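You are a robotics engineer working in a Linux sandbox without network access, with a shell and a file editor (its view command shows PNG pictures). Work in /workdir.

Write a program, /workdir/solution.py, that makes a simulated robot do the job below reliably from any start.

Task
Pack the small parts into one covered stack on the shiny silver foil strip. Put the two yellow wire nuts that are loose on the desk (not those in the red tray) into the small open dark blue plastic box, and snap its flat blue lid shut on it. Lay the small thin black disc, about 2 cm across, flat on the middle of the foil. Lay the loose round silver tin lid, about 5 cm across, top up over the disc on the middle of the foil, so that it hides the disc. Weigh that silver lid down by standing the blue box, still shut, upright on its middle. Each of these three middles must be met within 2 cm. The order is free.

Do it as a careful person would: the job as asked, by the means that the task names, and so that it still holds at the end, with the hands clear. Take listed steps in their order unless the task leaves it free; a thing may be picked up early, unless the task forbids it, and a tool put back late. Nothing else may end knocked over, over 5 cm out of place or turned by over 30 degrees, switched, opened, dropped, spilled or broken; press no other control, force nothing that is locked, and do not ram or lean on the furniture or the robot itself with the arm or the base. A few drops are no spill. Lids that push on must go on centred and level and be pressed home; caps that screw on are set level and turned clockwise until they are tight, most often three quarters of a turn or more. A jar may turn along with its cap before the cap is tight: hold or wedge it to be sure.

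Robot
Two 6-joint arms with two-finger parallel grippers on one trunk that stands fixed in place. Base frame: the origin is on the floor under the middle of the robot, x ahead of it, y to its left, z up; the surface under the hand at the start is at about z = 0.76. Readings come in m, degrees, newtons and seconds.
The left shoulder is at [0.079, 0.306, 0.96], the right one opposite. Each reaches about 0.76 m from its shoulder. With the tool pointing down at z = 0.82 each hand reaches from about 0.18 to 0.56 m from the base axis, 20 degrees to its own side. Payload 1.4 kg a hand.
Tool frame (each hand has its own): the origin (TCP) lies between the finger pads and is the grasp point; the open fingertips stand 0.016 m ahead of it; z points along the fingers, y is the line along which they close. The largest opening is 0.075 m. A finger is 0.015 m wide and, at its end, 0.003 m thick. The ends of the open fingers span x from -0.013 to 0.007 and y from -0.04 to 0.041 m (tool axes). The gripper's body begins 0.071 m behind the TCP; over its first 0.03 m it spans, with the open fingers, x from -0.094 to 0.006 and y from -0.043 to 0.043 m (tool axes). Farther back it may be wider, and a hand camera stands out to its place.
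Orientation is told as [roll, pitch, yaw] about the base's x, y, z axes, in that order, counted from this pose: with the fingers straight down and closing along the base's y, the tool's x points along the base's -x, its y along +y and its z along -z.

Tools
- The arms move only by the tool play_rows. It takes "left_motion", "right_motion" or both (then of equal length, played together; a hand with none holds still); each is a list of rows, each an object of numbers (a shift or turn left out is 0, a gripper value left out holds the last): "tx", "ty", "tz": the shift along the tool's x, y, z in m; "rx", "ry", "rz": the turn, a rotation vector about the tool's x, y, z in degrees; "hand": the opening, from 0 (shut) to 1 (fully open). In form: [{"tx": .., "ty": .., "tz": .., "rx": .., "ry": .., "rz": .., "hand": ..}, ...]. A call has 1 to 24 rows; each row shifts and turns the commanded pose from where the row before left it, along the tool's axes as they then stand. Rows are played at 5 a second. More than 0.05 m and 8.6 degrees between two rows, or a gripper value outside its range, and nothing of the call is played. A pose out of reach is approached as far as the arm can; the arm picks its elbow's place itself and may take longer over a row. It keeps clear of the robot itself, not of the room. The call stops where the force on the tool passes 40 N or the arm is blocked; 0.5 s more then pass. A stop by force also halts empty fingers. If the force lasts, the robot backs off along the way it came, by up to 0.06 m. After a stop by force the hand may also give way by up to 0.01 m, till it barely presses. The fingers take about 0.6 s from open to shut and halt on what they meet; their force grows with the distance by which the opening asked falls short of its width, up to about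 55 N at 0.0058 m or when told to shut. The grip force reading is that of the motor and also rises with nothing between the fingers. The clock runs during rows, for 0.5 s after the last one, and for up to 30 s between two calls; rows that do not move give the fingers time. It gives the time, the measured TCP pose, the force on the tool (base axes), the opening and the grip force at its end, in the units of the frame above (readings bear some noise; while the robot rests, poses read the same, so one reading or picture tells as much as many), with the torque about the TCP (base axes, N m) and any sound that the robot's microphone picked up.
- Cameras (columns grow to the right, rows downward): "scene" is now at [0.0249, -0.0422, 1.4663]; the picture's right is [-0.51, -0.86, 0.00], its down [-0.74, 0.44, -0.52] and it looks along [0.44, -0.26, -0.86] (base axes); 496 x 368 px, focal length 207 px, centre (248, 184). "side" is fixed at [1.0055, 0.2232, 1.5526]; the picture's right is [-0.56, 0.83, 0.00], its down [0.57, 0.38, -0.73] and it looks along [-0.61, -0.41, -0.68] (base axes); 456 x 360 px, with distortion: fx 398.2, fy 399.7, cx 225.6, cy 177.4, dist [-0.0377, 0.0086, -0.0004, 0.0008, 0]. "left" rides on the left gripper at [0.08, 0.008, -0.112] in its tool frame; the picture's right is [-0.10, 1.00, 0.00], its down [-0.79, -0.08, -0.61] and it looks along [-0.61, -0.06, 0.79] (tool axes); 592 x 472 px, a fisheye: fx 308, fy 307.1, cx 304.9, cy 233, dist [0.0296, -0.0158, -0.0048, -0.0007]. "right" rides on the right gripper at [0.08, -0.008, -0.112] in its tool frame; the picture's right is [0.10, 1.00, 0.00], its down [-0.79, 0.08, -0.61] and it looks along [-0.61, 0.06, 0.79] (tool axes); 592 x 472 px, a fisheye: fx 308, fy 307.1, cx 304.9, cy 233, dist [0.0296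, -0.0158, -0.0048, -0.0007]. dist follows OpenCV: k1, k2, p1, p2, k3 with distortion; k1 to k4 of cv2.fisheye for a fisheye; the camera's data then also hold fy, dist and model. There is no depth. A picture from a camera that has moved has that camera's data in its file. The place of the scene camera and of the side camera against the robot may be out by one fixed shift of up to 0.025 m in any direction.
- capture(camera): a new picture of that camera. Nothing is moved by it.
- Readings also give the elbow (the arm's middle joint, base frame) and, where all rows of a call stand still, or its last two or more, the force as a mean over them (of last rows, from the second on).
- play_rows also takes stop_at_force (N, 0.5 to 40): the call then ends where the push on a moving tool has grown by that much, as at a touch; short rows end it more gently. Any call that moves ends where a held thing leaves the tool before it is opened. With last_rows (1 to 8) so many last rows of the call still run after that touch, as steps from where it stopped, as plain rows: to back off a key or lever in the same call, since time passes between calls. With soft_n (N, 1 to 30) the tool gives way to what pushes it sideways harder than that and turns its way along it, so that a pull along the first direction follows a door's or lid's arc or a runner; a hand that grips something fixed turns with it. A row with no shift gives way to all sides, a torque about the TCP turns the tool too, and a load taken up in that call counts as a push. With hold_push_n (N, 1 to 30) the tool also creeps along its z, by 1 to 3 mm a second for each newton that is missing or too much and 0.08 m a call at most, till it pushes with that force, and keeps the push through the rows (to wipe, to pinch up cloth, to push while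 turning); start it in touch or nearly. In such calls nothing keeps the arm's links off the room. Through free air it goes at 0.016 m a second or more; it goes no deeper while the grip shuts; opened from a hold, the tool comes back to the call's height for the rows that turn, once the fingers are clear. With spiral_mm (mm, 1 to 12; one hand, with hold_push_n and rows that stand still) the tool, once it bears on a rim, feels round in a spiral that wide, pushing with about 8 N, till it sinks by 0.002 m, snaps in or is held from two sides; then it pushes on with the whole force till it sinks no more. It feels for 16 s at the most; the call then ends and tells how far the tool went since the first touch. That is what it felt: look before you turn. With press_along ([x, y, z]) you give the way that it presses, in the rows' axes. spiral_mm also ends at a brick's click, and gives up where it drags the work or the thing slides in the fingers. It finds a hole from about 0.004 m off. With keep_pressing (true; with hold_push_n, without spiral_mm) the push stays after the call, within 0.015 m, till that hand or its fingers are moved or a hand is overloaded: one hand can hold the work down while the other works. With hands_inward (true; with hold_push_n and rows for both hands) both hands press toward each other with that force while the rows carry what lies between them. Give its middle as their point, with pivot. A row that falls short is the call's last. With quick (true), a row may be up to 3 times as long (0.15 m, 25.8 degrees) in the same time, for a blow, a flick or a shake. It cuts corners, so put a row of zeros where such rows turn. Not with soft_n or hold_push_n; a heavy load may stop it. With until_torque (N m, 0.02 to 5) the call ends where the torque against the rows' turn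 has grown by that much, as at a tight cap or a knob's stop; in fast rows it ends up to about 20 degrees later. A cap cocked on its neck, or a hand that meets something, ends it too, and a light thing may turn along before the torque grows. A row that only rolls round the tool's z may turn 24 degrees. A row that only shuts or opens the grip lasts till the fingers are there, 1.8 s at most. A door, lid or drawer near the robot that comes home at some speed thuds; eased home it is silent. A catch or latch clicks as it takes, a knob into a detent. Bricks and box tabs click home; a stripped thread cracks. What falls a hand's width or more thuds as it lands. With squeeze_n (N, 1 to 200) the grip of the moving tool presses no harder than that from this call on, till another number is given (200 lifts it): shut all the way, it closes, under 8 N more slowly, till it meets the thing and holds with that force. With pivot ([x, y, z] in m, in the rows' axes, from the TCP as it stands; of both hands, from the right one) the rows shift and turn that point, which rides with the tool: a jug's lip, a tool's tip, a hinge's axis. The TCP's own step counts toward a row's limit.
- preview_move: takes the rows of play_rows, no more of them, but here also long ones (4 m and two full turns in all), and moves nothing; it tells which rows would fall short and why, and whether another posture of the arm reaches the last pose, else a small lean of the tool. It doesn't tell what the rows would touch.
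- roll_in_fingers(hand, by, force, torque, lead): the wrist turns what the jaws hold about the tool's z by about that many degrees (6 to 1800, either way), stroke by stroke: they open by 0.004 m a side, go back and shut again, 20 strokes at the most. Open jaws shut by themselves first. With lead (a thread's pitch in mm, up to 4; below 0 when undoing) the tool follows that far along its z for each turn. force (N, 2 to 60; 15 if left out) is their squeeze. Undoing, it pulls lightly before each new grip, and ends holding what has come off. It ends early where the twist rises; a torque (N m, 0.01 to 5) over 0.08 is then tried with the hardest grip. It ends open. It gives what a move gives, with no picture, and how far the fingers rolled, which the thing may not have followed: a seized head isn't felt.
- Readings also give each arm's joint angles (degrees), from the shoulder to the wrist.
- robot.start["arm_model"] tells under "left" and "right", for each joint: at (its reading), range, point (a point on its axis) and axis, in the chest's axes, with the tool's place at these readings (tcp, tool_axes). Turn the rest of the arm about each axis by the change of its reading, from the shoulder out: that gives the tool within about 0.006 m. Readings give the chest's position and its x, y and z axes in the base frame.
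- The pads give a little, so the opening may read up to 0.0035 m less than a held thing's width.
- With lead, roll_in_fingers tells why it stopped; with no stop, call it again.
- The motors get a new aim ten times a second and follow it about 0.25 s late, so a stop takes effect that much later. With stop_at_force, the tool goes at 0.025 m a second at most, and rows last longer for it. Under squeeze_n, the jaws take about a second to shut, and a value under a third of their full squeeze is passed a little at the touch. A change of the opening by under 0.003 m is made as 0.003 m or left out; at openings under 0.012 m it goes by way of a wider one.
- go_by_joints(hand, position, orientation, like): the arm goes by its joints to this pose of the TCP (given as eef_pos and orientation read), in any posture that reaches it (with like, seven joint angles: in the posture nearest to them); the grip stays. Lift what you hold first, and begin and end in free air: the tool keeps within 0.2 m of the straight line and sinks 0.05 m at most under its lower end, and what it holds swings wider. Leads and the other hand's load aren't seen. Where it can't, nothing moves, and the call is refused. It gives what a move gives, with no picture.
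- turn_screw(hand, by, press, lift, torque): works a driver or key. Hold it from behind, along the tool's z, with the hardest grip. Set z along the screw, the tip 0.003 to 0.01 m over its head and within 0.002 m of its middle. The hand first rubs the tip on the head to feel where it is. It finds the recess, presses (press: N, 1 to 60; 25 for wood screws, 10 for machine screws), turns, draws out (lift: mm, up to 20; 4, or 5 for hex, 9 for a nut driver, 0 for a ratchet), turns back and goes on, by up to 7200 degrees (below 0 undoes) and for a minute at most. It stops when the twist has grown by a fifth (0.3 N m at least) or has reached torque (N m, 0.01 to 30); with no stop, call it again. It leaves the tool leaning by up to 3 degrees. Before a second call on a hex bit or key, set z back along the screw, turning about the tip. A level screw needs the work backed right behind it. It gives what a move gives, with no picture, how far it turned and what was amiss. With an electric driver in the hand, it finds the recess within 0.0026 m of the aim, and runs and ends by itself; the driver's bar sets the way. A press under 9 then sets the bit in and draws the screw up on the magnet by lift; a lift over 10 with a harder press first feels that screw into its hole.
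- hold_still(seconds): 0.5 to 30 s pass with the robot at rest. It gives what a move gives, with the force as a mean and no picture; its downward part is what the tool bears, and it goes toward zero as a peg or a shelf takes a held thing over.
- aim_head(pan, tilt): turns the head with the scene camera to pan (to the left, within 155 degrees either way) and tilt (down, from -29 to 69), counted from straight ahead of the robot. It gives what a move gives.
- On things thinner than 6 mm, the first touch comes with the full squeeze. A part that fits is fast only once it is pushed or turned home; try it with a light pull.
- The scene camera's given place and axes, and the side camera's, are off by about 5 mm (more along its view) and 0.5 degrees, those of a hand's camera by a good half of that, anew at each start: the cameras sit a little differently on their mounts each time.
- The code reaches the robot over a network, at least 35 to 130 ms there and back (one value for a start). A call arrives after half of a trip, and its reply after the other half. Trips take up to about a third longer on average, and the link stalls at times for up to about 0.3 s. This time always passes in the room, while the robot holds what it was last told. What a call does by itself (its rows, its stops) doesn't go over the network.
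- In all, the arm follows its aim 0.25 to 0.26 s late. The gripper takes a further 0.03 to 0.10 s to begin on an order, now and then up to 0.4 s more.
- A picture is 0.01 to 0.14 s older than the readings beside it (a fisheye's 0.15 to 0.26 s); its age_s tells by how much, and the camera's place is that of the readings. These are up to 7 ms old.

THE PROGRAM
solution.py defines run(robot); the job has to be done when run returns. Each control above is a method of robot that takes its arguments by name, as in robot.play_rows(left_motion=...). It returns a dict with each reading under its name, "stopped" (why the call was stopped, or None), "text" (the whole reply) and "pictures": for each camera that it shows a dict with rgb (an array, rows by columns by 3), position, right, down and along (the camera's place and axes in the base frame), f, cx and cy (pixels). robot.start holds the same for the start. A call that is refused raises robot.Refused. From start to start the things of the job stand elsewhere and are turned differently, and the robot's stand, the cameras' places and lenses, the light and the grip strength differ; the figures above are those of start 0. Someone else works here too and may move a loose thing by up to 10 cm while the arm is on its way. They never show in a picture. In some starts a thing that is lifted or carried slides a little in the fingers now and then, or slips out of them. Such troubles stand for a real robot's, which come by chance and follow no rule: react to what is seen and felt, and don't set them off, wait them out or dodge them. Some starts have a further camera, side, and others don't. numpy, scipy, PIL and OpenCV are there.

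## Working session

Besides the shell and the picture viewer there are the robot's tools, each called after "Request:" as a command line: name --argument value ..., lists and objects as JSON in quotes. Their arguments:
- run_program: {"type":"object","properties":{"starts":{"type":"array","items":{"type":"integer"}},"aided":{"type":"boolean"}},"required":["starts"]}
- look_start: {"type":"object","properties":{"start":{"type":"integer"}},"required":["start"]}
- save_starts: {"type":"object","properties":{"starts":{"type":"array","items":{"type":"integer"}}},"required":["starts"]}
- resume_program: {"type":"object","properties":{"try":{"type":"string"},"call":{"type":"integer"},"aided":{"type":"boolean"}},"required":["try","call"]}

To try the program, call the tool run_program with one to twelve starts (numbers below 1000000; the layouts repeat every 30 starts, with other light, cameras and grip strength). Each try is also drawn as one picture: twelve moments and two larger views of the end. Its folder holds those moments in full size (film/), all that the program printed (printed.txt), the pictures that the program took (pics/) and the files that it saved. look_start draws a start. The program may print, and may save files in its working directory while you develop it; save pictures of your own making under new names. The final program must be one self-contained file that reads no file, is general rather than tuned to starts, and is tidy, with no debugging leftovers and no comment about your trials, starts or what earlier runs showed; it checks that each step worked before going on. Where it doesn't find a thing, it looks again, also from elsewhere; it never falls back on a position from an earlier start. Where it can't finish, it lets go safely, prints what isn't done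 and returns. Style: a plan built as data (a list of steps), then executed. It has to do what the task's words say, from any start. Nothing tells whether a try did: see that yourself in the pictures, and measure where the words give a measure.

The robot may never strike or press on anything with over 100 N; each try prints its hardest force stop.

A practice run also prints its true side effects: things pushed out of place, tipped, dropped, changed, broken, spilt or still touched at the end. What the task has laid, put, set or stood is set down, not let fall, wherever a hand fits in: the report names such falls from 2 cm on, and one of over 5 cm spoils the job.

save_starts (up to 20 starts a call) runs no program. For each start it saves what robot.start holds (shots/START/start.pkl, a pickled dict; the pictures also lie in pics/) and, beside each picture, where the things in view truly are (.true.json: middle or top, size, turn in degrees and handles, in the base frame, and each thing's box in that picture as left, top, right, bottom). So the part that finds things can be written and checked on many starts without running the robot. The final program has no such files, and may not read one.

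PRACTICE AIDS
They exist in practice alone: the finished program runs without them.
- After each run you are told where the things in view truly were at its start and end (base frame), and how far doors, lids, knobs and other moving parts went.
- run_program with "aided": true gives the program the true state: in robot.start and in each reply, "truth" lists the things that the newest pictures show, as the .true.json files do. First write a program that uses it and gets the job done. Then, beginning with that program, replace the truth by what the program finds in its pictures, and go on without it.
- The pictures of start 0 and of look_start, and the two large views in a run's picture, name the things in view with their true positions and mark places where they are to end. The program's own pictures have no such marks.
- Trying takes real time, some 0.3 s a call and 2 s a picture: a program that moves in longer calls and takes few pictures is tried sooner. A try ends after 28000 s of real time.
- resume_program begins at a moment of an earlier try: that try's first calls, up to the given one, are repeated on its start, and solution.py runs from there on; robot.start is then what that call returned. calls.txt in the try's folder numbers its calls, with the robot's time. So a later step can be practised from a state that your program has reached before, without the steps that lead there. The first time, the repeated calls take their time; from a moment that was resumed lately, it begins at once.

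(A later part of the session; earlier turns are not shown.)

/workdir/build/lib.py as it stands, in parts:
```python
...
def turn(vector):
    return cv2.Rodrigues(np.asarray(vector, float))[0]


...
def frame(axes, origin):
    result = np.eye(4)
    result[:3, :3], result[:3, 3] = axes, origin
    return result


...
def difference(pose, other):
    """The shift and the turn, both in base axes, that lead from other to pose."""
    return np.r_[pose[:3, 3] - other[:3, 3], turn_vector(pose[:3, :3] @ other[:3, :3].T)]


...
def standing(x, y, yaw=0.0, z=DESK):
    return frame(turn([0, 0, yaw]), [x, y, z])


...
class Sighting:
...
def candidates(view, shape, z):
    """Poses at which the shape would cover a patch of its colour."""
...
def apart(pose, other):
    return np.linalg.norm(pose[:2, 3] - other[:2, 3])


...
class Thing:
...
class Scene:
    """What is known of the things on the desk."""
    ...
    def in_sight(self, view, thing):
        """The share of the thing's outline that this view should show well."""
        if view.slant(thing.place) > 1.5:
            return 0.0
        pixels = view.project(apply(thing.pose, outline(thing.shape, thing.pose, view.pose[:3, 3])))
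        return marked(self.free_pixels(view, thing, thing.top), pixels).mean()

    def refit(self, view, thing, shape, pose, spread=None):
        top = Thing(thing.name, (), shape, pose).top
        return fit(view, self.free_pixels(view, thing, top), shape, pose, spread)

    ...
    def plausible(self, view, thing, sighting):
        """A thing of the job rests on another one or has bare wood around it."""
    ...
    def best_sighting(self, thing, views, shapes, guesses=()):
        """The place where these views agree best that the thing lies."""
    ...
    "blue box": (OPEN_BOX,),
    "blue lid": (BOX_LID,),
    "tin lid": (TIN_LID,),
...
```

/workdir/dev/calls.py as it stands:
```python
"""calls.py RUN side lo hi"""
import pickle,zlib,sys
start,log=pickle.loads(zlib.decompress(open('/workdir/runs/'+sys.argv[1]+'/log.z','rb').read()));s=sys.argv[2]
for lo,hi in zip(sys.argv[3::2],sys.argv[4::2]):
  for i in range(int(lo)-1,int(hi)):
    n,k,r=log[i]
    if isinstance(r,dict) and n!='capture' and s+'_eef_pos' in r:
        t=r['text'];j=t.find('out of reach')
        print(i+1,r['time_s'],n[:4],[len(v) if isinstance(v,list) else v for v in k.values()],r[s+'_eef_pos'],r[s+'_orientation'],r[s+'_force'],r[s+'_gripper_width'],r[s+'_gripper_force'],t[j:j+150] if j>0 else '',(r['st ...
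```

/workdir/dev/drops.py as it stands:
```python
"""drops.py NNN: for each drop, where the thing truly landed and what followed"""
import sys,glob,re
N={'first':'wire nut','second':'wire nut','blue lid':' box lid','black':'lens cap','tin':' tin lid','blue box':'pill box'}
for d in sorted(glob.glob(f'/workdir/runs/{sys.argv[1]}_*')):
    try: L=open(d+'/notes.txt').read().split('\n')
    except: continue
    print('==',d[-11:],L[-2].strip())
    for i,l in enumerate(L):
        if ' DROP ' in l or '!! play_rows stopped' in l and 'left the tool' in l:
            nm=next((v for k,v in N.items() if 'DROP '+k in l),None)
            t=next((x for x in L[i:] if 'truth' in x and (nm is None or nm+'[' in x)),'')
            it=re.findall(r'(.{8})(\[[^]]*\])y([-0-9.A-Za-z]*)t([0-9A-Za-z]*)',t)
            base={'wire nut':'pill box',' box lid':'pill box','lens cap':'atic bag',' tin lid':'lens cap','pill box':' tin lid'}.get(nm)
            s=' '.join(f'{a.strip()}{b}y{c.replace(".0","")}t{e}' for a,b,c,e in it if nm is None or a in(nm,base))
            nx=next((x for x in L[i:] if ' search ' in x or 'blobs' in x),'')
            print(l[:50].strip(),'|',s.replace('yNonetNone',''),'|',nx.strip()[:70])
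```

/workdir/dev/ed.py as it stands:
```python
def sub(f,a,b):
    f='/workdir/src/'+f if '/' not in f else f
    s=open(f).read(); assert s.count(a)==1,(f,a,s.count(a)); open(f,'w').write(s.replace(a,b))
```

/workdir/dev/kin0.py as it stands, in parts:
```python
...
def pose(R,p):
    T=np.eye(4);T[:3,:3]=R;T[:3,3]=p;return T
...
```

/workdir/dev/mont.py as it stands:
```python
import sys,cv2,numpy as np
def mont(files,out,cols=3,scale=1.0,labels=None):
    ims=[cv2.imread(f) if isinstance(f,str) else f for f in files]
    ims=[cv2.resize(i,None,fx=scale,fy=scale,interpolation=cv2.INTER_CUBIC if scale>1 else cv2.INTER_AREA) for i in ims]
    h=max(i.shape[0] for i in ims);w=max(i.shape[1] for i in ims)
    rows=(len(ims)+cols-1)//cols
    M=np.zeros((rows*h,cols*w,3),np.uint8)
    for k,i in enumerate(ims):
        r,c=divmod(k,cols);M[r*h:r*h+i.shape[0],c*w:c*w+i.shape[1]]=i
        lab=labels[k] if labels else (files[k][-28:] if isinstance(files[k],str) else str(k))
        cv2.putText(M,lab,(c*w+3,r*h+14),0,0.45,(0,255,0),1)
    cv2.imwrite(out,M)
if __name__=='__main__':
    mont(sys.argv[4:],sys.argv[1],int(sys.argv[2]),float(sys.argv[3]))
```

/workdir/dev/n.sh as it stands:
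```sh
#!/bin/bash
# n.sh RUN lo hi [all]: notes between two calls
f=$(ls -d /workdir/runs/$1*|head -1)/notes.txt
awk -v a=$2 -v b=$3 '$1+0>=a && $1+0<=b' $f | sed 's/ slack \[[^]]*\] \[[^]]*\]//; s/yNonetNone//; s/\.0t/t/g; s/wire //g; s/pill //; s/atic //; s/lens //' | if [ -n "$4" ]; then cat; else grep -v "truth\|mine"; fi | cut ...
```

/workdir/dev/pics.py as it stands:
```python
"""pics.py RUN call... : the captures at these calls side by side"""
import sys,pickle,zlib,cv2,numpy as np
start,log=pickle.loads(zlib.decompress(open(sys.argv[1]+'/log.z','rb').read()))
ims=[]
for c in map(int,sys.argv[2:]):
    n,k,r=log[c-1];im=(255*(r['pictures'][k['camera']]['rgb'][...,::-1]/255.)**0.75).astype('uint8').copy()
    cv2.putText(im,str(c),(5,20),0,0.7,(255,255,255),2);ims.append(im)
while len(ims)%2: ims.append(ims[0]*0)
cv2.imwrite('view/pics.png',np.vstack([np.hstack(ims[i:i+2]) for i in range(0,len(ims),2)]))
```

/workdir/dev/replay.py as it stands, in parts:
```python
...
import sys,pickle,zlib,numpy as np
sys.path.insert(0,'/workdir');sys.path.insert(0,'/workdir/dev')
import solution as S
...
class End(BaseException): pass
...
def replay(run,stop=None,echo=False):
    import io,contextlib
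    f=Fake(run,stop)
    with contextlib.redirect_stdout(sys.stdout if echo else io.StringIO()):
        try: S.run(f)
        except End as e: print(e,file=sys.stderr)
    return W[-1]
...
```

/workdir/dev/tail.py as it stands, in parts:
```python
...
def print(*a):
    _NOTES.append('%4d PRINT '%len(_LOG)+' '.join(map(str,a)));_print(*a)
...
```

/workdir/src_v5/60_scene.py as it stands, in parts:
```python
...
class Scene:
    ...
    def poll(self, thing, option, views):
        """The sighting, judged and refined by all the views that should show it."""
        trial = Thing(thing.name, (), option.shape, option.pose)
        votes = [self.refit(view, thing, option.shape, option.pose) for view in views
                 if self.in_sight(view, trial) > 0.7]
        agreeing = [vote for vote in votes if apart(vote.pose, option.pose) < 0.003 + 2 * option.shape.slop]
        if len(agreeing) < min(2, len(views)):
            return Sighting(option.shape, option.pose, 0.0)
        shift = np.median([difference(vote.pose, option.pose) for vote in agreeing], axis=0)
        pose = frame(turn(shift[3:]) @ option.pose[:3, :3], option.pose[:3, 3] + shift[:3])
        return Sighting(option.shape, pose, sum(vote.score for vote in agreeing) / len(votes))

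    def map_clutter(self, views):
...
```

```bash
cd /workdir && cat > /tmp/d40.py <<'E'
import sys;sys.path.insert(0,'/workdir/dev')
import replay as R, solution as S, numpy as np
f=S.Scene.search
def search(s,t,views):
    if t.name=='blue lid':
        for i,v in enumerate(views):
            c=list(S.candidates(v,S.BOX_LID,S.DESK))
            r=s.refit(v,t,S.BOX_LID,S.standing(0.32,-0.18,-np.pi/2))
            tr=S.Thing('',(),S.BOX_LID,r.pose)
            print(i,round(s.in_sight(v,tr),2),round(r.score,2),r.pose[:2,3],s.plausible(v,t,r),[(p[:2,3],round(s.refit(v,t,S.BOX_LID,p).score,2)) for p in c],file=sys.stderr)
        b=s.best_sighting(t,views,t.shapes);print(b.score,b.pose,file=sys.stderr)
        raise R.End()
    return f(s,t,views)
S.Scene.search=search
R.replay('runs/025_start40',75)
E
python3 /tmp/d40.py
```

```text
0 1.0 0.91 [ 0.3215 -0.1796] True [(array([ 0.4008, -0.0578]), 0.0), (array([ 0.3214, -0.1799]), np.float64(0.91)), (array([ 0.4014, -0.0589]), 0.0), (array([ 0.3213, -0.18  ]), np.float64(0.91)), (array([ 0.2206, -0.0087]), np.float64(0.08))]
1 1.0 0.95 [ 0.3211 -0.1795] True [(array([ 0.5913, -0.0456]), np.float64(0.41)), (array([ 0.5597, -0.5073]), np.float64(0.59)), (array([ 0.3932, -0.0511]), 0.0), (array([ 0.3214, -0.1802]), np.float64(0.95)), (array([ 0.6811, -0.0929]), np.float64(0.18)), (array([ 0.6952, -0.2319]), 0.0), (array([0.514 , 0.1612]), np.float64(0.05)), (array([ 0.5431, -0.1143]), np.float64(0.1)), (array([ 0.5304, -0.1555]), np.float64(0.11)), (array([0.4759, 0.0857]), np.float64(0.17)), (array([ 0.3932, -0.0514]), 0.0), (array([ 0.3668, -0.2046]), np.float64(0.05)), (array([ 0.2195, -0.0084]), np.float64(0.06))]
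2 1.0 0.98 [ 0.3213 -0.1797] True [(array([ 0.5981, -0.0598]), np.float64(0.38)), (array([ 0.6076, -0.2488]), np.float64(0.14)), (array([ 0.5646, -0.5072]), np.float64(0.58)), (array([ 0.393 , -0.0398]), 0.0), (array([ 0.3214, -0.1801]), np.float64(0.98)), (array([ 0.2266, -0.1296]), np.float64(0.19)), (array([ 0.2366, -0.1851]), np.float64(0.34)), (array([ 0.6056, -0.1197]), np.float64(0.1)), (array([ 0.5453, -0.1117]), np.float64(0.11)), (array([0.4755, 0.0862]), np.float64(0.27)), (array([ 0.3213, -0.1804]), np.float64(0.98)), (array([ 0.2205, -0.0076]), np.float64(0.11))]
3 1.0 0.89 [ 0.3217 -0.1803] True [(array([ 0.402 , -0.0618]), 0.0), (array([ 0.3214, -0.1797]), np.float64(0.9)), (array([ 0.2246, -0.0158]), np.float64(0.19)), (array([0.4825, 0.0719]), np.float64(0.26)), (array([ 0.3213, -0.1794]), np.float64(0.9)), (array([ 0.2214, -0.0102]), np.float64(0.09))]
4 0.0 0.0 [ 0.32 -0.18] False [(array([ 0.5282, -0.0654]), np.float64(0.19)), (array([ 0.3937, -0.062 ]), 0.0), (array([0.5136, 0.1609]), np.float64(0.04)), (array([0.4758, 0.0858]), np.float64(0.19)), (array([ 0.5437, -0.1164]), np.float64(0.08))]
5 0.0 0.0 [ 0.32 -0.18] False [(array([ 0.2227, -0.0158]), np.float64(0.15)), (array([0.5802, 0.0018]), np.float64(0.01)), (array([ 0.3911, -0.0543]), 0.0), (array([0.5151, 0.155 ]), np.float64(0.03)), (array([0.4763, 0.0857]), np.float64(0.19)), (array([ 0.2181, -0.009 ]), np.float64(0.15)), (array([ 0.2291, -0.1092]), np.float64(0.11))]
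6 0.97 0.88 [ 0.3211 -0.1809] True [(array([ 0.5956, -0.0081]), np.float64(0.01)), (array([ 0.3215, -0.1798]), np.float64(0.88)), (array([ 0.3956, -0.0606]), 0.0), (array([ 0.4597, -0.3763]), 0.0), (array([ 0.5582, -0.2542]), np.float64(0.37)), (array([ 0.3218, -0.1794]), np.float64(0.88)), (array([ 0.3956, -0.0609]), 0.0), (array([0.4755, 0.086 ]), np.float64(0.14))]
7 0.0 0.0 [ 0.32 -0.18] False [(array([0.5799, 0.007 ]), np.float64(0.01)), (array([ 0.607 , -0.2495]), np.float64(0.24)), (array([ 0.5719, -0.2415]), np.float64(0.15)), (array([ 0.3985, -0.0313]), 0.0), (array([ 0.6861, -0.0902]), np.float64(0.26)), (array([0.5137, 0.1611]), np.float64(0.04)), (array([0.4759, 0.0848]), np.float64(0.19)), (array([ 0.5431, -0.115 ]), np.float64(0.08)), (array([ 0.5325, -0.154 ]), np.float64(0.06)), (array([ 0.399 , -0.0312]), 0.0)]
8 1.0 0.97 [ 0.3211 -0.1799] True [(array([ 0.3213, -0.1802]), np.float64(0.98)), (array([ 0.2343, -0.1891]), np.float64(0.3)), (array([ 0.4316, -0.2248]), np.float64(0.02)), (array([ 0.3682, -0.2169]), np.float64(0.03)), (array([ 0.2193, -0.0076]), np.float64(0.08))]
9 1.0 0.97 [ 0.3212 -0.1794] True [(array([ 0.3872, -0.0509]), 0.0), (array([ 0.3213, -0.1799]), np.float64(0.97)), (array([ 0.5761, -0.2351]), np.float64(0.26)), (array([ 0.6061, -0.2459]), np.float64(0.12)), (array([ 0.4061, -0.3883]), np.float64(0.03)), (array([ 0.3866, -0.0526]), 0.0), (array([ 0.3212, -0.1797]), np.float64(0.97)), (array([ 0.3174, -0.3682]), np.float64(0.01)), (array([ 0.453 , -0.3956]), np.float64(0.05))]
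10 1.0 0.95 [ 0.3212 -0.1795] True [(array([ 0.5649, -0.5   ]), np.float64(0.53)), (array([ 0.3214, -0.1797]), np.float64(0.95)), (array([ 0.2388, -0.1919]), np.float64(0.26)), (array([ 0.6295, -0.3536]), np.float64(0.36)), (array([ 0.5909, -0.1502]), np.float64(0.06)), (array([ 0.5428, -0.1114]), np.float64(0.08)), (array([ 0.3213, -0.1796]), np.float64(0.96))]
11 1.0 0.89 [ 0.3214 -0.1809] True [(array([ 0.3215, -0.18  ]), np.float64(0.89)), (array([0.352, 0.482]), np.float64(0.32)), (array([0.4749, 0.0876]), np.float64(0.26)), (array([ 0.3213, -0.1802]), np.float64(0.88)), (array([0.2543, 0.4507]), np.float64(0.36))]
12 1.0 0.91 [ 0.3212 -0.1813] True [(array([ 0.3926, -0.081 ]), 0.0), (array([ 0.3213, -0.1801]), np.float64(0.9)), (array([0.3367, 0.4694]), np.float64(0.23)), (array([ 0.2117, -0.0234]), np.float64(0.15)), (array([0.6163, 0.0713]), np.float64(0.21)), (array([0.5744, 0.4418]), np.float64(0.12)), (array([0.5129, 0.1603]), np.float64(0.04)), (array([0.4759, 0.0878]), np.float64(0.09)), (array([ 0.3212, -0.1802]), np.float64(0.91)), (array([0.3379, 0.4558]), np.float64(0.33)), (array([0.3066, 0.0616]), np.float64(0.06)), (array([ 0.2378, -0.1059]), np.float64(0.29)), (array([ 0.2198, -0.0138]), np.float64(0.12))]
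13 1.0 0.9 [ 0.3214 -0.1815] True [(array([ 0.3215, -0.1802]), np.float64(0.9)), (array([0.3411, 0.4645]), np.float64(0.27)), (array([ 0.2357, -0.0887]), np.float64(0.15)), (array([ 0.2207, -0.014 ]), np.float64(0.2)), (array([0.5131, 0.1591]), np.float64(0.04)), (array([0.4772, 0.106 ]), np.float64(0.03)), (array([ 0.3214, -0.1804]), np.float64(0.9)), (array([0.3416, 0.4524]), np.float64(0.22)), (array([0.2965, 0.0727]), np.float64(0.06)), (array([0.2876, 0.1223]), np.float64(0.08)), (array([0.2498, 0.4663]), np.float64(0.23)), (array([ 0.2242, -0.0111]), np.float64(0.23))]
14 1.0 0.9 [ 0.3215 -0.1808] True [(array([ 0.3215, -0.1802]), np.float64(0.91)), (array([ 0.2276, -0.1185]), np.float64(0.21)), (array([0.4748, 0.087 ]), np.float64(0.14)), (array([ 0.3998, -0.038 ]), 0.0), (array([ 0.3215, -0.1802]), np.float64(0.91)), (array([ 0.224 , -0.0606]), np.float64(0.01))]
15 1.0 0.89 [ 0.3211 -0.1807] True [(array([ 0.5799, -0.0623]), np.float64(0.08)), (array([ 0.3214, -0.1801]), np.float64(0.89)), (array([ 0.3927, -0.0752]), 0.0), (array([ 0.3213, -0.1802]), np.float64(0.89)), (array([0.5132, 0.1614]), np.float64(0.03)), (array([0.4757, 0.0866]), np.float64(0.11))]
16 0.75 0.98 [ 0.3212 -0.1829] True [(array([ 0.3215, -0.1774]), np.float64(0.98)), (array([ 0.3758, -0.0944]), 0.0), (array([ 0.3213, -0.1758]), np.float64(0.98)), (array([ 0.3743, -0.089 ]), 0.0), (array([0.476 , 0.0872]), np.float64(0.13))]
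17 0.0 0.0 [ 0.32 -0.18] False [(array([ 0.5914, -0.0324]), np.float64(0.11)), (array([ 0.3935, -0.06  ]), 0.0), (array([0.4756, 0.0866]), np.float64(0.12)), (array([ 0.3952, -0.0526]), 0.0)]
18 0.0 0.0 [ 0.32 -0.18] False [(array([0.508 , 0.1655]), np.float64(0.03)), (array([0.4758, 0.0876]), np.float64(0.15))]
19 1.0 0.9 [ 0.3212 -0.1817] True [(array([ 0.3214, -0.1801]), np.float64(0.9)), (array([0.3373, 0.4702]), np.float64(0.28)), (array([ 0.2358, -0.0851]), np.float64(0.13)), (array([ 0.2233, -0.0126]), np.float64(0.22)), (array([0.4006, 0.1894]), np.float64(0.01)), (array([ 0.3213, -0.1805]), np.float64(0.91)), (array([0.3386, 0.4572]), np.float64(0.29)), (array([0.2459, 0.4706]), np.float64(0.12)), (array([ 0.2194, -0.0151]), np.float64(0.17)), (array([0.1419, 0.3972]), np.float64(0.07))]
20 0.0 0.0 [ 0.32 -0.18] True [(array([0.5935, 0.1678]), np.float64(0.05)), (array([0.2106, 0.2678]), np.float64(0.02))]
21 0.0 0.0 [ 0.32 -0.18] False [(array([0.578 , 0.1707]), np.float64(0.16)), (array([0.5129, 0.1589]), np.float64(0.05)), (array([0.4755, 0.0897]), np.float64(0.13)), (array([0.3392, 0.4387]), np.float64(0.22)), (array([0.3344, 0.1925]), np.float64(0.06)), (array([0.249, 0.459]), np.float64(0.14)), (array([0.2865, 0.2305]), np.float64(0.03))]
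0.5435398121244588 [[-0.0033 -1.      0.      0.3212]
 [ 1.     -0.0033  0.     -0.1818]
 [ 0.      0.      1.      0.76  ]
 [ 0.      0.      0.      1.    ]]
```

```bash
cd /workdir && python3 - <<'E'
import sys;sys.path.insert(0,'dev')
from ed import sub
sub('src/60_scene.py','''        agreeing = [vote for vote in votes if apart(vote.pose, option.pose) < 0.003 + 2 * option.shape.slop]
        if len(agreeing) < min(2, len(views)):
            return Sighting(option.shape, option.pose, 0.0)
        shift = np.median([difference(vote.pose, option.pose) for vote in agreeing], axis=0)
        pose = frame(turn(shift[3:]) @ option.pose[:3, :3], option.pose[:3, 3] + shift[:3])
        return Sighting(option.shape, pose, sum(vote.score for vote in agreeing) / len(votes))
''','''        shift = np.median([difference(vote.pose, option.pose) for vote in votes + [option] if vote.score > 0.4], axis=0)
        pose = frame(turn(shift[3:]) @ option.pose[:3, :3], option.pose[:3, 3] + shift[:3])
        scores = [vote.score for vote in votes if apart(vote.pose, pose) < 0.003 + 2 * option.shape.slop]
        return Sighting(option.shape, pose, sum(scores) / len(votes) if len(scores) >= min(2, len(views)) else 0.0)
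''')
E
./mk.sh dev/tail.py; python3 /tmp/d40.py 2>&1 | tail -6; python3 dev/drops.py 024; dev/n.sh 024_start37 70 230 a | cut -c1-230 | head -70
```

```text
1837 solution.py
21 0.0 0.0 [ 0.32 -0.18] False [(array([0.578 , 0.1707]), np.float64(0.16)), (array([0.5129, 0.1589]), np.float64(0.05)), (array([0.4755, 0.0897]), np.float64(0.13)), (array([0.3392, 0.4387]), np.float64(0.22)), (array([0.3344, 0.1925]), np.float64(0.06)), (array([0.249, 0.459]), np.float64(0.14)), (array([0.2865, 0.2305]), np.float64(0.03))]
0.9260338687679389 [[-0.0049 -1.      0.      0.3212]
 [ 1.     -0.0049  0.     -0.1811]
 [ 0.      0.      1.      0.76  ]
 [ 0.      0.      0.      1.    ]]

== 024_start34 409 real 945 cpu 65
86 DROP first wire nut [325 -71 824][-95 0] | wire nut[334 272 769]y0t0 pill box[328 -79 781]y-90t0 wire nut[331 -98 769]y125t96 | 94 blobs [162]
107 DROP second wire nut [312 -106 824][-120 0] | wire nut[322 -70 773]y-98t0 pill box[328 -79 781]y-90t0 wire nut[331 -98 769]y122t96 | 115 blobs [162 109]
179 DROP tin lid [231 -139 798][45 -0] | lens cap[245 -157 764]y-63t0 tin lid[249 -148 765]y-39t1 | 192 search tin lid 3 True ('[248 -149 761]', False)
234 DROP blue box [246 -151 819][19 -0] | pill box[268 -128 788]y-141t14 tin lid[240 -156 765]y-77t1 | 247 search blue box 3 False False
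== 024_start35 635 real 1447 cpu 104
139 DROP blue lid [386 -106 815][1 -0] | pill box[342 -100 781]y-134t0 box lid[379 -119 776]y-150t90 | 152 search blue lid 3 False False
347 DROP tin lid [240 -113 821][15 -0] | lens cap[209 -123 765]y52t6 tin lid[253 -86 765]y-157t1 | 360 search tin lid 3 True ('[255 -84 761]', False)
404 DROP blue box [243 -117 841][15 0] | pill box[269 -111 781]y104t1 tin lid[214 -126 765]y159t0 | 416 search blue box 3 True ('[272 -109 760]', False)
430 !! play_rows stopped in row 3 (right hand): t | wire nut[261 -110 769]y71t96 pill box[261 -118 781]y101t0 wire nut[262 -121 769]y48t96 lens cap[208 -116 764]y57t1 atic bag[208 -129 763] tin lid[213 -122 765]y157t0 box lid[379 -119 776]y-150t90 | 448 search blue box 3 True ('[264 -116 760]', False)
== 024_start36 647 real 1344 cpu 110
107 DROP second wire nut [227 61 791][-60 0] | wire nut[333 27 773]y-107t0 pill box[334 11 781]y-90t0 wire nut[227 105 769]y-100t0 | 121 search second wire nut 3 True ('[227 106 760]', False)
166 DROP blue lid [309 26 814][122 -0] | pill box[334 11 781]y-90t0 box lid[304 5 776]y-90t90 | 179 search blue lid 3 False False
399 DROP black disc [247 -96 821][-47 0] | lens cap[253 -100 764]y-118t5 atic bag[235 -90 764] | 413 search black disc 3 True ('[253 -98 760]', False)
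472 DROP blue box [285 -36 846][27 -0] | pill box[355 6 775]y-83t90 tin lid[231 -91 765]y-75t0 | 484 search blue box 3 False False
== 024_start37 770 real 1760 cpu 146
82 DROP first wire nut [441 -3 780][-50 0] | wire nut[436 8 769]y149t0 pill box[313 -163 781]y-135t0 wire nut[366 -88 769]y156t0 | 96 search first wire nut 3 True ('[437 13 760]', False)
138 DROP second wire nut [326 -150 823][46 0] | wire nut[303 -167 769]y148t96 pill box[313 -164 781]y-135t0 wire nut[378 -99 765]y127t96 | 144 blobs [177]
352 DROP blue lid [301 -108 815][106 -0] | pill box[313 -164 781]y-135t0 box lid[306 -125 792]y-99t38 | 365 search blue lid 3 False False
547 DROP black disc [213 -182 821][53 0] | lens cap[207 -181 764]y-116t2 atic bag[209 -195 764] | 561 search black disc 3 True ('[211 -179 760]', False)
613 !! play_rows stopped in row 6 (right hand): t | wire nut[303 -167 769]y148t96 pill box[313 -164 781]y-135t0 wire nut[378 -99 765]y127t96 lens cap[210 -195 764]y-93t4 atic bag[205 -189 765] tin lid[276 -80 765]y-138t0 box lid[295 -118 768]y-131t19 | 625 search tin lid 3 True ('[278 -77 760]', False)
638 DROP tin lid [258 -146 822][43 -0] | lens cap[209 -196 764]y-94t3 tin lid[255 -132 768]y175t7 | 651 search tin lid 3 True ('[258 -129 761]', False)
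723 DROP blue box [226 -114 845][45 2] | pill box[322 -45 781]y33t180 tin lid[225 -114 765]y122t1 | 736 search blue box 3 True ('[321 -43 760]', False)
== 024_start38 385 real 807 cpu 55
81 DROP first wire nut [364 -131 814][44 0] | wire nut[369 -50 765]y177t96 pill box[384 -115 781]y-138t0 wire nut[320 -98 769]y-132t0 | 94 search first wire nut 3 True ('[367 -58 760]', True)
137 DROP second wire nut [396 -111 824][41 0] | wire nut[398 -110 769]y142t96 pill box[384 -115 781]y-138t0 wire nut[333 -47 765]y-63t96 | 143 blobs [187]
249 DROP tin lid [205 -126 797][15 0] | lens cap[263 -136 763]y-6t0 tin lid[274 -127 769]y-138t8 | 263 search tin lid 3 True ('[272 -133 760]', False)
347 DROP blue box [344 -156 793][22 -0] | pill box[367 -134 781]y-149t0 tin lid[208 -123 765]y-88t0 | 361 search blue box 3 True ('[363 -142 760]', False)
== 024_start39 747 real 1695 cpu 150
81 DROP first wire nut [266 76 790][-40 0] | wire nut[301 54 769]y164t0 pill box[368 10 781]y-90t0 wire nut[280 97 769]y3t0 | 95 search first wire nut 3 True ('[280 99 760]', False)
167 DROP blue lid [365 18 814][94 -0] | pill box[368 10 781]y-90t0 box lid[355 32 805]y-76t0 | 180 search blue lid 3 False False
295 DROP black disc [257 34 789][-39 -0] | lens cap[255 77 763]y-72t0 atic bag[234 -90 767] | 309 search black disc 3 True ('[256 79 760]', False)
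349 DROP tin lid [236 -89 799][90 -12] | lens cap[237 -87 771]y-12t90 tin lid[234 -54 765]y-45t1 | 362 search tin lid 3 True ('[235 -53 761]', False)
571 DROP blue box [317 -96 843][-139 -0] | pill box[285 -113 788]y-148t14 tin lid[321 -98 765]y-111t0 | 585 search blue box 3 False False
  70 plate edge 0.167
  70 search blue box 22 True ('[316 -160 760]', False)
  70 search blue lid 22 True ('[245 -280 760]', False)
  70 search tin lid 22 True ('[292 -89 760]', False)
  70 search black disc 22 True ('[486 -123 760]', False)
  70 search first nut 22 True ('[439 15 760]', False)
  70 search second nut 22 True ('[367 -84 760]', False)
  70 search foil 22 True ('[212 -195 760]', False)
  70 stock [('blue box', '[316 -160]'), ('blue lid', '[245 -280]'), ('tin lid', '[292 -89]'), ('black disc', '[486 -123]'), ('first nut', '[439 15]'), ('second nut', '[367 -84]'), ('foil', '[212 -195]')] ['[-6.4 -0.1 -1.1]', '[0.4
  71 grip 0.031 -> 0.0315
  73 PLAN first nut Inside ('right', '[439 15 770][-60 0]', 0.011, 0.6)
  77 look right [439 15 820][-60 0] box:0.88 lid:0.97 first:0.98 second:0.97
  77      truth nut[438 10 769]y149t0 box[313 -163 781]y-135t0 nut[366 -88 769]y156t0 cap[484 -129 763]y-153t0 bag[208 -194 767]  tin lid[290 -92 765]y-135t0
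  77      mine  box[316.8 -159.7 760.0]y46.0 lid[292.8 -88.6 760.0]y0.0 nut[439.1 15.5 760.0]y0.0 nut[367.9 -84.1 760.0]y0.0 
  79 lowered err [0.1 0.7 1.3] [-0.03 0.07] F [-0.3, -0.3, 1.5]
  80 grip 0 -> 0.0084
  81 release [306 -171 791][46 0] 1.6
  82 DROP first nut [441 -3 780][-50 0]
  83 PRINT Setback: dropped
  87 grip 0.075 -> 0.075
  90 look right [469 6 870][19 15] disc:0.97
  90      truth nut[436 8 769]y149t0 box[313 -163 781]y-135t0 nut[366 -88 769]y156t0 cap[484 -129 763]y-153t0 bag[208 -194 767]  tin lid[290 -92 765]y-135t0
  90      mine  disc[486.9 -122.7 760.0]y0.0 
  93 look right [446 16 870][74 15] 
  93      truth nut[436 8 769]y149t0 box[313 -163 781]y-135t0 nut[366 -88 769]y156t0 cap[484 -129 763]y-153t0 bag[208 -194 767]  tin lid[290 -92 765]y-135t0
  93      mine   
  96 look right [457 -15 870][-36 15] box:0.92 disc:0.95 second:0.96
  96      truth nut[436 8 769]y149t0 box[313 -163 781]y-135t0 nut[366 -88 769]y156t0 cap[484 -129 763]y-153t0 bag[208 -194 767]  tin lid[290 -92 765]y-135t0
  96      mine  box[316.5 -160.2 760.0]y46.1 disc[486.4 -123.3 760.0]y0.0 nut[367.5 -84.7 760.0]y0.0 
  96 search first nut 3 True ('[437 13 760]', False)
  97 grip 0.031 -> 0.0299
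  99 PLAN first nut Inside ('right', '[437 13 771][45 12]', 0.011, 0.8)
 102 look right [437 13 822][45 12] disc:0.95 first:0.98
 102      truth nut[436 8 769]y149t0 box[313 -163 781]y-135t0 nut[366 -88 769]y156t0 cap[484 -129 763]y-153t0 bag[208 -194 767]  tin lid[290 -92 765]y-135t0
 102      mine  disc[486.5 -122.5 760.0]y0.0 nut[436.9 13.1 760.0]y0.0 
 105 lowered err [-0.5 0.8 0.7] [0.04 0.09] F [-3.7, -3.7, 1.2]
 106 grip 0 -> 0.0077
 107 release [305 -172 792][46 0] 0.1
 111 look right [355 -121 814][46 0] box:0.96 lid:0.98 disc:0.93
 111      truth nut[352 -123 813]y149t12 box[313 -163 781]y-135t0 nut[366 -88 769]y156t0 cap[484 -129 763]y-153t0 bag[208 -194 767]  tin lid[290 -92 765]y-135t0  box lid[240 -283 763]y-135t0
 111      mine  box[316.2 -160.1 760.0]y45.9 lid[291.9 -88.9 760.0]y0.0 disc[486.3 -122.7 760.0]y0.0 hold [-1.6 0.0 26.4][121.1 -121.1 -12.6]
 112 release [305 -172 792][46 0] 0.1
 115 lowered err [0.6 0.7 0.6] [0.09 0.05] F [0.5, 0.4, 2.6]
 116 lowered err [-0.2 0.7 0.3] [0.24 0.05] F [1.1, 0.5, 2.4]
 117 grip 0.0122 -> 0.0119
 118 grip 0 -> 0.0
 122 look right [355 -121 820][46 0] box:0.87 lid:0.98 disc:0.94
 122      truth nut[303 -167 769]y148t96 box[313 -164 781]y-135t0 nut[366 -88 769]y156t0 cap[484 -129 763]y-153t0 bag[208 -194 767]  tin lid[290 -92 765]y-135t0  box lid[240 -283 763]y-135t0
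 122      mine  box[316.6 -160.1 760.0]y46.1 lid[292.7 -88.4 760.0]y0.0 disc[487.0 -121.9 760.0]y0.0 
 122 blobs [174]
 123 grip 0.031 -> 0.031
 125 PLAN second nut Inside ('right', '[368 -85 770][30 0]', 0.011, 0.0)
 128 look right [368 -85 820][30 0] box:0.83 lid:0.96 disc:0.96 second:0.98
 128      truth nut[303 -167 769]y148t96 box[313 -164 781]y-135t0 nut[366 -88 769]y156t0 cap[484 -129 763]y-153t0 bag[208 -194 767]  tin lid[290 -92 765]y-135t0  box lid[240 -283 763]y-135t0
 128      mine  box[315.8 -160.4 760.0]y45.9 lid[291.9 -88.9 760.0]y0.0 disc[486.0 -122.7 760.0]y0.0 nut[367.2 -84.5 760.0]y0.0 
 130 lowered err [-0.5 1.3 1.1] [0.18 -0.07] F [-1.1, -0.8, 1.9]
 131 grip 0 -> 0.0077
 132 release [325 -151 792][46 0] 1.6
 136 look right [354 -121 814][46 0] box:0.87 lid:0.97 disc:0.96
 136      truth nut[303 -167 769]y148t96 box[313 -164 781]y-135t0 nut[354 -123 814]y173t1 cap[484 -129 763]y-153t0 bag[208 -194 767]  tin lid[290 -92 765]y-135t0  box lid[240 -283 763]y-135t0
 136      mine  box[316.9 -160.3 760.0]y46.0 lid[292.9 -88.4 760.0]y0.0 disc[487.8 -122.1 760.0]y0.0 hold [-4.0 0.0 24.7][0.0 179.7 -0.6]
 137 release [326 -150 792][46 0] 1.6
 138 DROP second nut [326 -150 823][46 0]
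 139 PRINT Setback: dropped
 144 look right [355 -121 820][46 0] box:0.88 lid:0.98 disc:0.94
 144      truth nut[303 -167 769]y148t96 box[313 -164 781]y-135t0 nut[378 -99 765]y127t96 cap[484 -129 763]y-153t0 bag[208 -194 767]  tin lid[290 -92 765]y-135t0  box lid[240 -283 763]y-135t0
 144      mine  box[317.0 -160.1 760.0]y46.1 lid[293.1 -88.4 760.0]y0.0 disc[488.0 -121.8 760.0]y0.0 
 144 blobs [177]
 145 grip 0.075 -> 0.0748
 148 look right [357 -142 870][15 0] box:0.88 lid:0.98 disc:0.94
```

```bash
cd /workdir && dev/n.sh 024_start37 145 300 | grep -v preview | cut -c1-200 | head -50; dev/n.sh 024_start35 416 470 a | cut -c1-230 | head -40
```

```text
 145 grip 0.075 -> 0.0748
 148 look right [357 -142 870][15 0] box:0.88 lid:0.98 disc:0.94
 151 look right [335 -131 870][70 0] box:0.82 lid:0.98 disc:0.96 foil:0.81
 154 look right [344 -163 870][-40 0] box:0.87 lid:0.94 lid:0.97 disc:0.98 foil:0.77
 154 search second nut 3 True ('[380 -95 760]', True)
 155 grip 0.031 -> 0.0328
 157 PLAN second nut Inside ('right', '[380 -95 764][43 24]', 0.011, 1.7)
 160 look right [380 -95 824][43 24] lid:0.95 disc:0.92 second:0.39?
 163 look right [380 -95 824][103 24] box:0.85 lid:0.98 disc:0.96 second:0.51?
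 167 look right [380 -95 824][-17 24] box:0.84 second:0.45?
 167 PRINT Setback: the second nut is not where it was
 168 grip 0.075 -> 0.075
 171 look right [409 -86 870][16 0] disc:0.98
 174 look right [387 -76 870][71 0] box:0.78 lid:0.99 disc:0.97
 177 look right [396 -107 870][-39 0] box:0.73 lid:0.89 lid:0.98 disc:0.98
 177 search second nut 3 True ('[380 -95 760]', True)
 178 grip 0.031 -> 0.0299
 180 PLAN second nut Inside ('right', '[380 -95 764][43 24]', 0.011, 1.7)
 183 look right [380 -95 824][43 24] lid:0.92 disc:0.91 second:0.38?
 186 look right [380 -95 824][103 24] box:0.79 lid:0.98 disc:0.95 second:0.53?
 190 look right [380 -95 824][-17 24] box:0.88 second:0.45?
 190 PRINT Setback: the second nut is not where it was
 191 grip 0.075 -> 0.0746
 194 look right [409 -86 870][16 0] disc:0.98
 197 look right [386 -76 870][71 0] box:0.76 lid:0.99 disc:0.98
 200 look right [395 -107 870][-39 0] box:0.74 lid:0.94 lid:0.99 disc:0.98
 200 search second nut 3 True ('[380 -95 760]', True)
 201 grip 0.031 -> 0.0326
 203 PLAN second nut Inside ('right', '[380 -95 764][43 24]', 0.011, 1.7)
 206 look right [380 -95 824][43 24] lid:0.93 disc:0.93 second:0.36?
 209 look right [380 -95 824][103 24] box:0.82 lid:0.97 disc:0.94 second:0.54?
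 213 look right [380 -95 824][-17 24] box:0.91 second:0.43?
 213 PRINT Setback: the second nut is not where it was
 214 grip 0.075 -> 0.0746
 217 look right [409 -86 870][16 0] disc:0.98
 220 look right [387 -76 870][71 0] box:0.79 lid:0.99 disc:0.99
 223 look right [396 -107 870][-39 0] box:0.73 lid:0.91 lid:0.98 disc:0.97
 223 search second nut 3 True ('[380 -95 760]', True)
 224 grip 0.031 -> 0.0326
 226 PLAN second nut Inside ('right', '[380 -95 764][43 24]', 0.011, 1.7)
 229 look right [380 -95 824][43 24] lid:0.92 disc:0.89 second:0.34?
 232 look right [380 -95 824][103 24] box:0.82 lid:0.98 disc:0.94 second:0.47?
 236 look right [380 -95 824][-17 24] box:0.89 second:0.44?
 236 PRINT Setback: the second nut is not where it was
 237 grip 0.075 -> 0.075
 240 look right [409 -86 870][16 0] disc:0.98
 243 look right [387 -76 870][71 0] box:0.81 lid:0.99 disc:0.97
 246 look right [396 -107 870][-39 0] box:0.74 lid:0.94 lid:0.99 disc:0.99
 246 search second nut 3 True ('[381 -94 760]', True)
 247 grip 0.031 -> 0.0299
 416 look right [262 -127 870][-33 0] lid:0.82 foil:0.87
 416      truth nut[263 -90 774]y116t1 box[269 -111 781]y104t1 nut[274 -128 773]y99t1 cap[206 -123 764]y50t1 bag[209 -131 762]  tin lid[214 -126 765]y159t0  box lid[379 -119 776]y-150t90
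 416      mine  lid[217.0 -124.5 761.0]y15.0 foil[209.4 -129.2 760.0]y50.2 
 416 search blue box 3 True ('[272 -109 760]', False)
 418 PLAN blue box OnTop ('right', '[272 -109 784][15 -24]', 0.064, 7.7)
 421 look right [272 -109 822][15 -24] box:0.75 lid:0.79 foil:0.88
 421      truth nut[263 -90 774]y116t1 box[269 -111 781]y104t1 nut[274 -128 773]y99t1 cap[206 -123 764]y50t1 bag[209 -131 762]  tin lid[214 -126 765]y159t0  box lid[379 -119 776]y-150t90
 421      mine  box[272.3 -108.7 760.0]y104.1 lid[217.0 -124.7 761.0]y15.0 foil[212.5 -127.8 760.0]y49.1 
 423 lowered err [-0.7 -0.9 0.4] [0.22 0.02] F [-0.4, 0.2, 1.6]
 424 grip 0 -> 0.0638
 425 release [214 -125 794][15 -24] 1.8
 426 !! play_rows stopped in row 2 (right hand): the force on the tool passed its limit at 42 N (the readings are from after the stop); the commanded pose is now the measured one None
 426 PRINT Setback: the right arm was stopped: stopped in row 2 (right hand): the force on the tool passed its limit at 42 N (the readings are from after the stop); the commanded pose is now the measured one
 427 !! play_rows stopped in row 2 (right hand): the force on the tool passed its limit at 40 N (the readings are from after the stop); the commanded pose is now the measured one None
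 429 !! play_rows stopped in row 3 (right hand): the force on the tool passed its limit at 40 N (the readings are from after the stop); the commanded pose is now the measured one None
 429 PRINT Setback: the right arm was stopped: stopped in row 3 (right hand): the force on the tool passed its limit at 40 N (the readings are from after the stop); the commanded pose is now the measured one
 430 !! play_rows stopped in row 3 (right hand): the held thing left the tool; the commanded pose is now the measured one None
 433 release [214 -125 794][15 -24] 1.8
 436 look right [270 -139 843][-15 -24] lid:0.77 foil:0.75
 436      truth nut[261 -110 769]y71t96 box[261 -118 781]y101t0 nut[262 -121 769]y48t96 cap[208 -116 764]y57t1 bag[208 -129 763]  tin lid[213 -122 765]y157t0  box lid[379 -119 776]y-150t90
 436      mine  lid[216.1 -120.8 761.0]y15.0 foil[212.7 -125.7 760.0]y51.1 hold [-14.9 0.0 35.9][113.7 113.7 24.6]
 437 release [214 -122 794][15 -24] 1.8
 438 PRINT Setback: the blue box has slipped out
 439 grip 0.075 -> 0.075
 442 look right [247 -108 870][24 0] lid:0.8 foil:0.75
 442      truth nut[261 -110 769]y71t96 box[261 -118 781]y101t0 nut[262 -121 769]y48t96 cap[208 -116 764]y57t1 bag[208 -129 763]  tin lid[213 -122 765]y157t0  box lid[379 -119 776]y-150t90
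 442      mine  lid[216.6 -120.3 761.0]y15.0 foil[209.6 -127.2 760.0]y50.5 
 445 look right [224 -101 870][79 0] lid:0.89 foil:0.79
 445      truth nut[261 -110 769]y71t96 box[261 -118 781]y101t0 nut[262 -121 769]y48t96 cap[208 -116 764]y57t1 bag[208 -129 763]  tin lid[213 -122 765]y157t0  box lid[379 -119 776]y-150t90
 445      mine  lid[216.3 -120.6 761.0]y15.0 foil[212.6 -125.7 760.0]y50.6 
 448 look right [237 -131 870][-31 0] lid:0.77 foil:0.78
 448      truth nut[261 -110 769]y71t96 box[261 -118 781]y101t0 nut[262 -121 769]y48t96 cap[208 -116 764]y57t1 bag[208 -129 763]  tin lid[213 -122 765]y157t0  box lid[379 -119 776]y-150t90
 448      mine  lid[216.3 -120.5 761.0]y15.0 foil[207.2 -128.4 760.0]y51.0 
 448 search blue box 3 True ('[264 -116 760]', False)
 449 grip 0.05 -> 0.051
 451 PLAN blue box OnTop ('right', '[264 -116 782][102 0]', 0.03, 15.3)
 455 look right [264 -116 820][102 0] box:0.45? lid:0.81
 455      truth nut[261 -110 769]y71t96 box[261 -118 781]y101t0 nut[262 -121 769]y48t96 cap[208 -116 764]y57t1 bag[208 -129 763]  tin lid[213 -122 765]y157t0  box lid[379 -119 776]y-150t90
 455      mine  lid[216.0 -120.9 761.0]y15.0 
 458 look right [286 -96 820][42 0] box:0.55? lid:0.87
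```

```bash
cd /workdir && python3 dev/calls.py 024_start35 right 422 431; python3 dev/pics.py runs/024_start37 160 163 167 154; ls runs/024_start35 runs/024_start35/film | head -40
```

```text
422 654.4 play [2] [0.2758, -0.1156, 0.845] [0.0, 28.1, 14.0] [-1.9, -1.0, -1.4] 0.0746 0.1   
423 656.0 play [5] [0.2756, -0.1163, 0.8079] [0.5, 27.9, 14.4] [-0.4, 0.2, 1.6] 0.0746 0.2   
424 657.7 play [1, 15.0] [0.2742, -0.1171, 0.8062] [0.4, 28.4, 14.3] [0.1, 1.5, 1.4] 0.0638 13.5   
426 659.0 play [6] [0.2733, -0.1158, 0.8079] [0.8, 28.7, 14.3] [-0.6, 0.0, 1.0] 0.0638 14.3  stopped in row 2 (ri 
427 660.2 play [3] [0.2723, -0.1155, 0.8087] [1.1, 29.0, 14.2] [-2.5, -12.3, 3.9] 0.064 11.0  stopped in row 2 (ri 
428 661.0 go_b ['right', 3, 3, 7] [0.271, -0.1167, 0.8104] [0.7, 29.4, 14.5] [3.8, 1.7, 0.1] 0.0637 14.2   
429 662.2 play [6] [0.269, -0.1172, 0.814] [0.4, 30.1, 14.2] [10.9, -6.7, -1.7] 0.0638 14.5  stopped in row 3 (ri 
430 664.0 play [3] [0.2705, -0.1188, 0.8493] [0.3, 30.0, 14.3] [-1.1, -0.2, 0.4] 0.0461 0.0  stopped in row 3 (ri 
431 664.9 go_b ['right', 3, 3, 7] [0.2705, -0.1187, 0.8494] [0.3, 30.0, 14.3] [-1.1, -0.2, 0.6] 0.0339 0.0   
runs/024_start35:
calls.txt
film
film.png
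log.z
notes.txt
pics
printed.txt
solution.py

runs/024_start35/film:
00_0s.png
01_34s.png
02_71s.png
03_124s.png
04_178s.png
05_254s.png
06_320s.png
07_442s.png
08_606s.png
09_750s.png
10_882s.png
11_1012s.png
```

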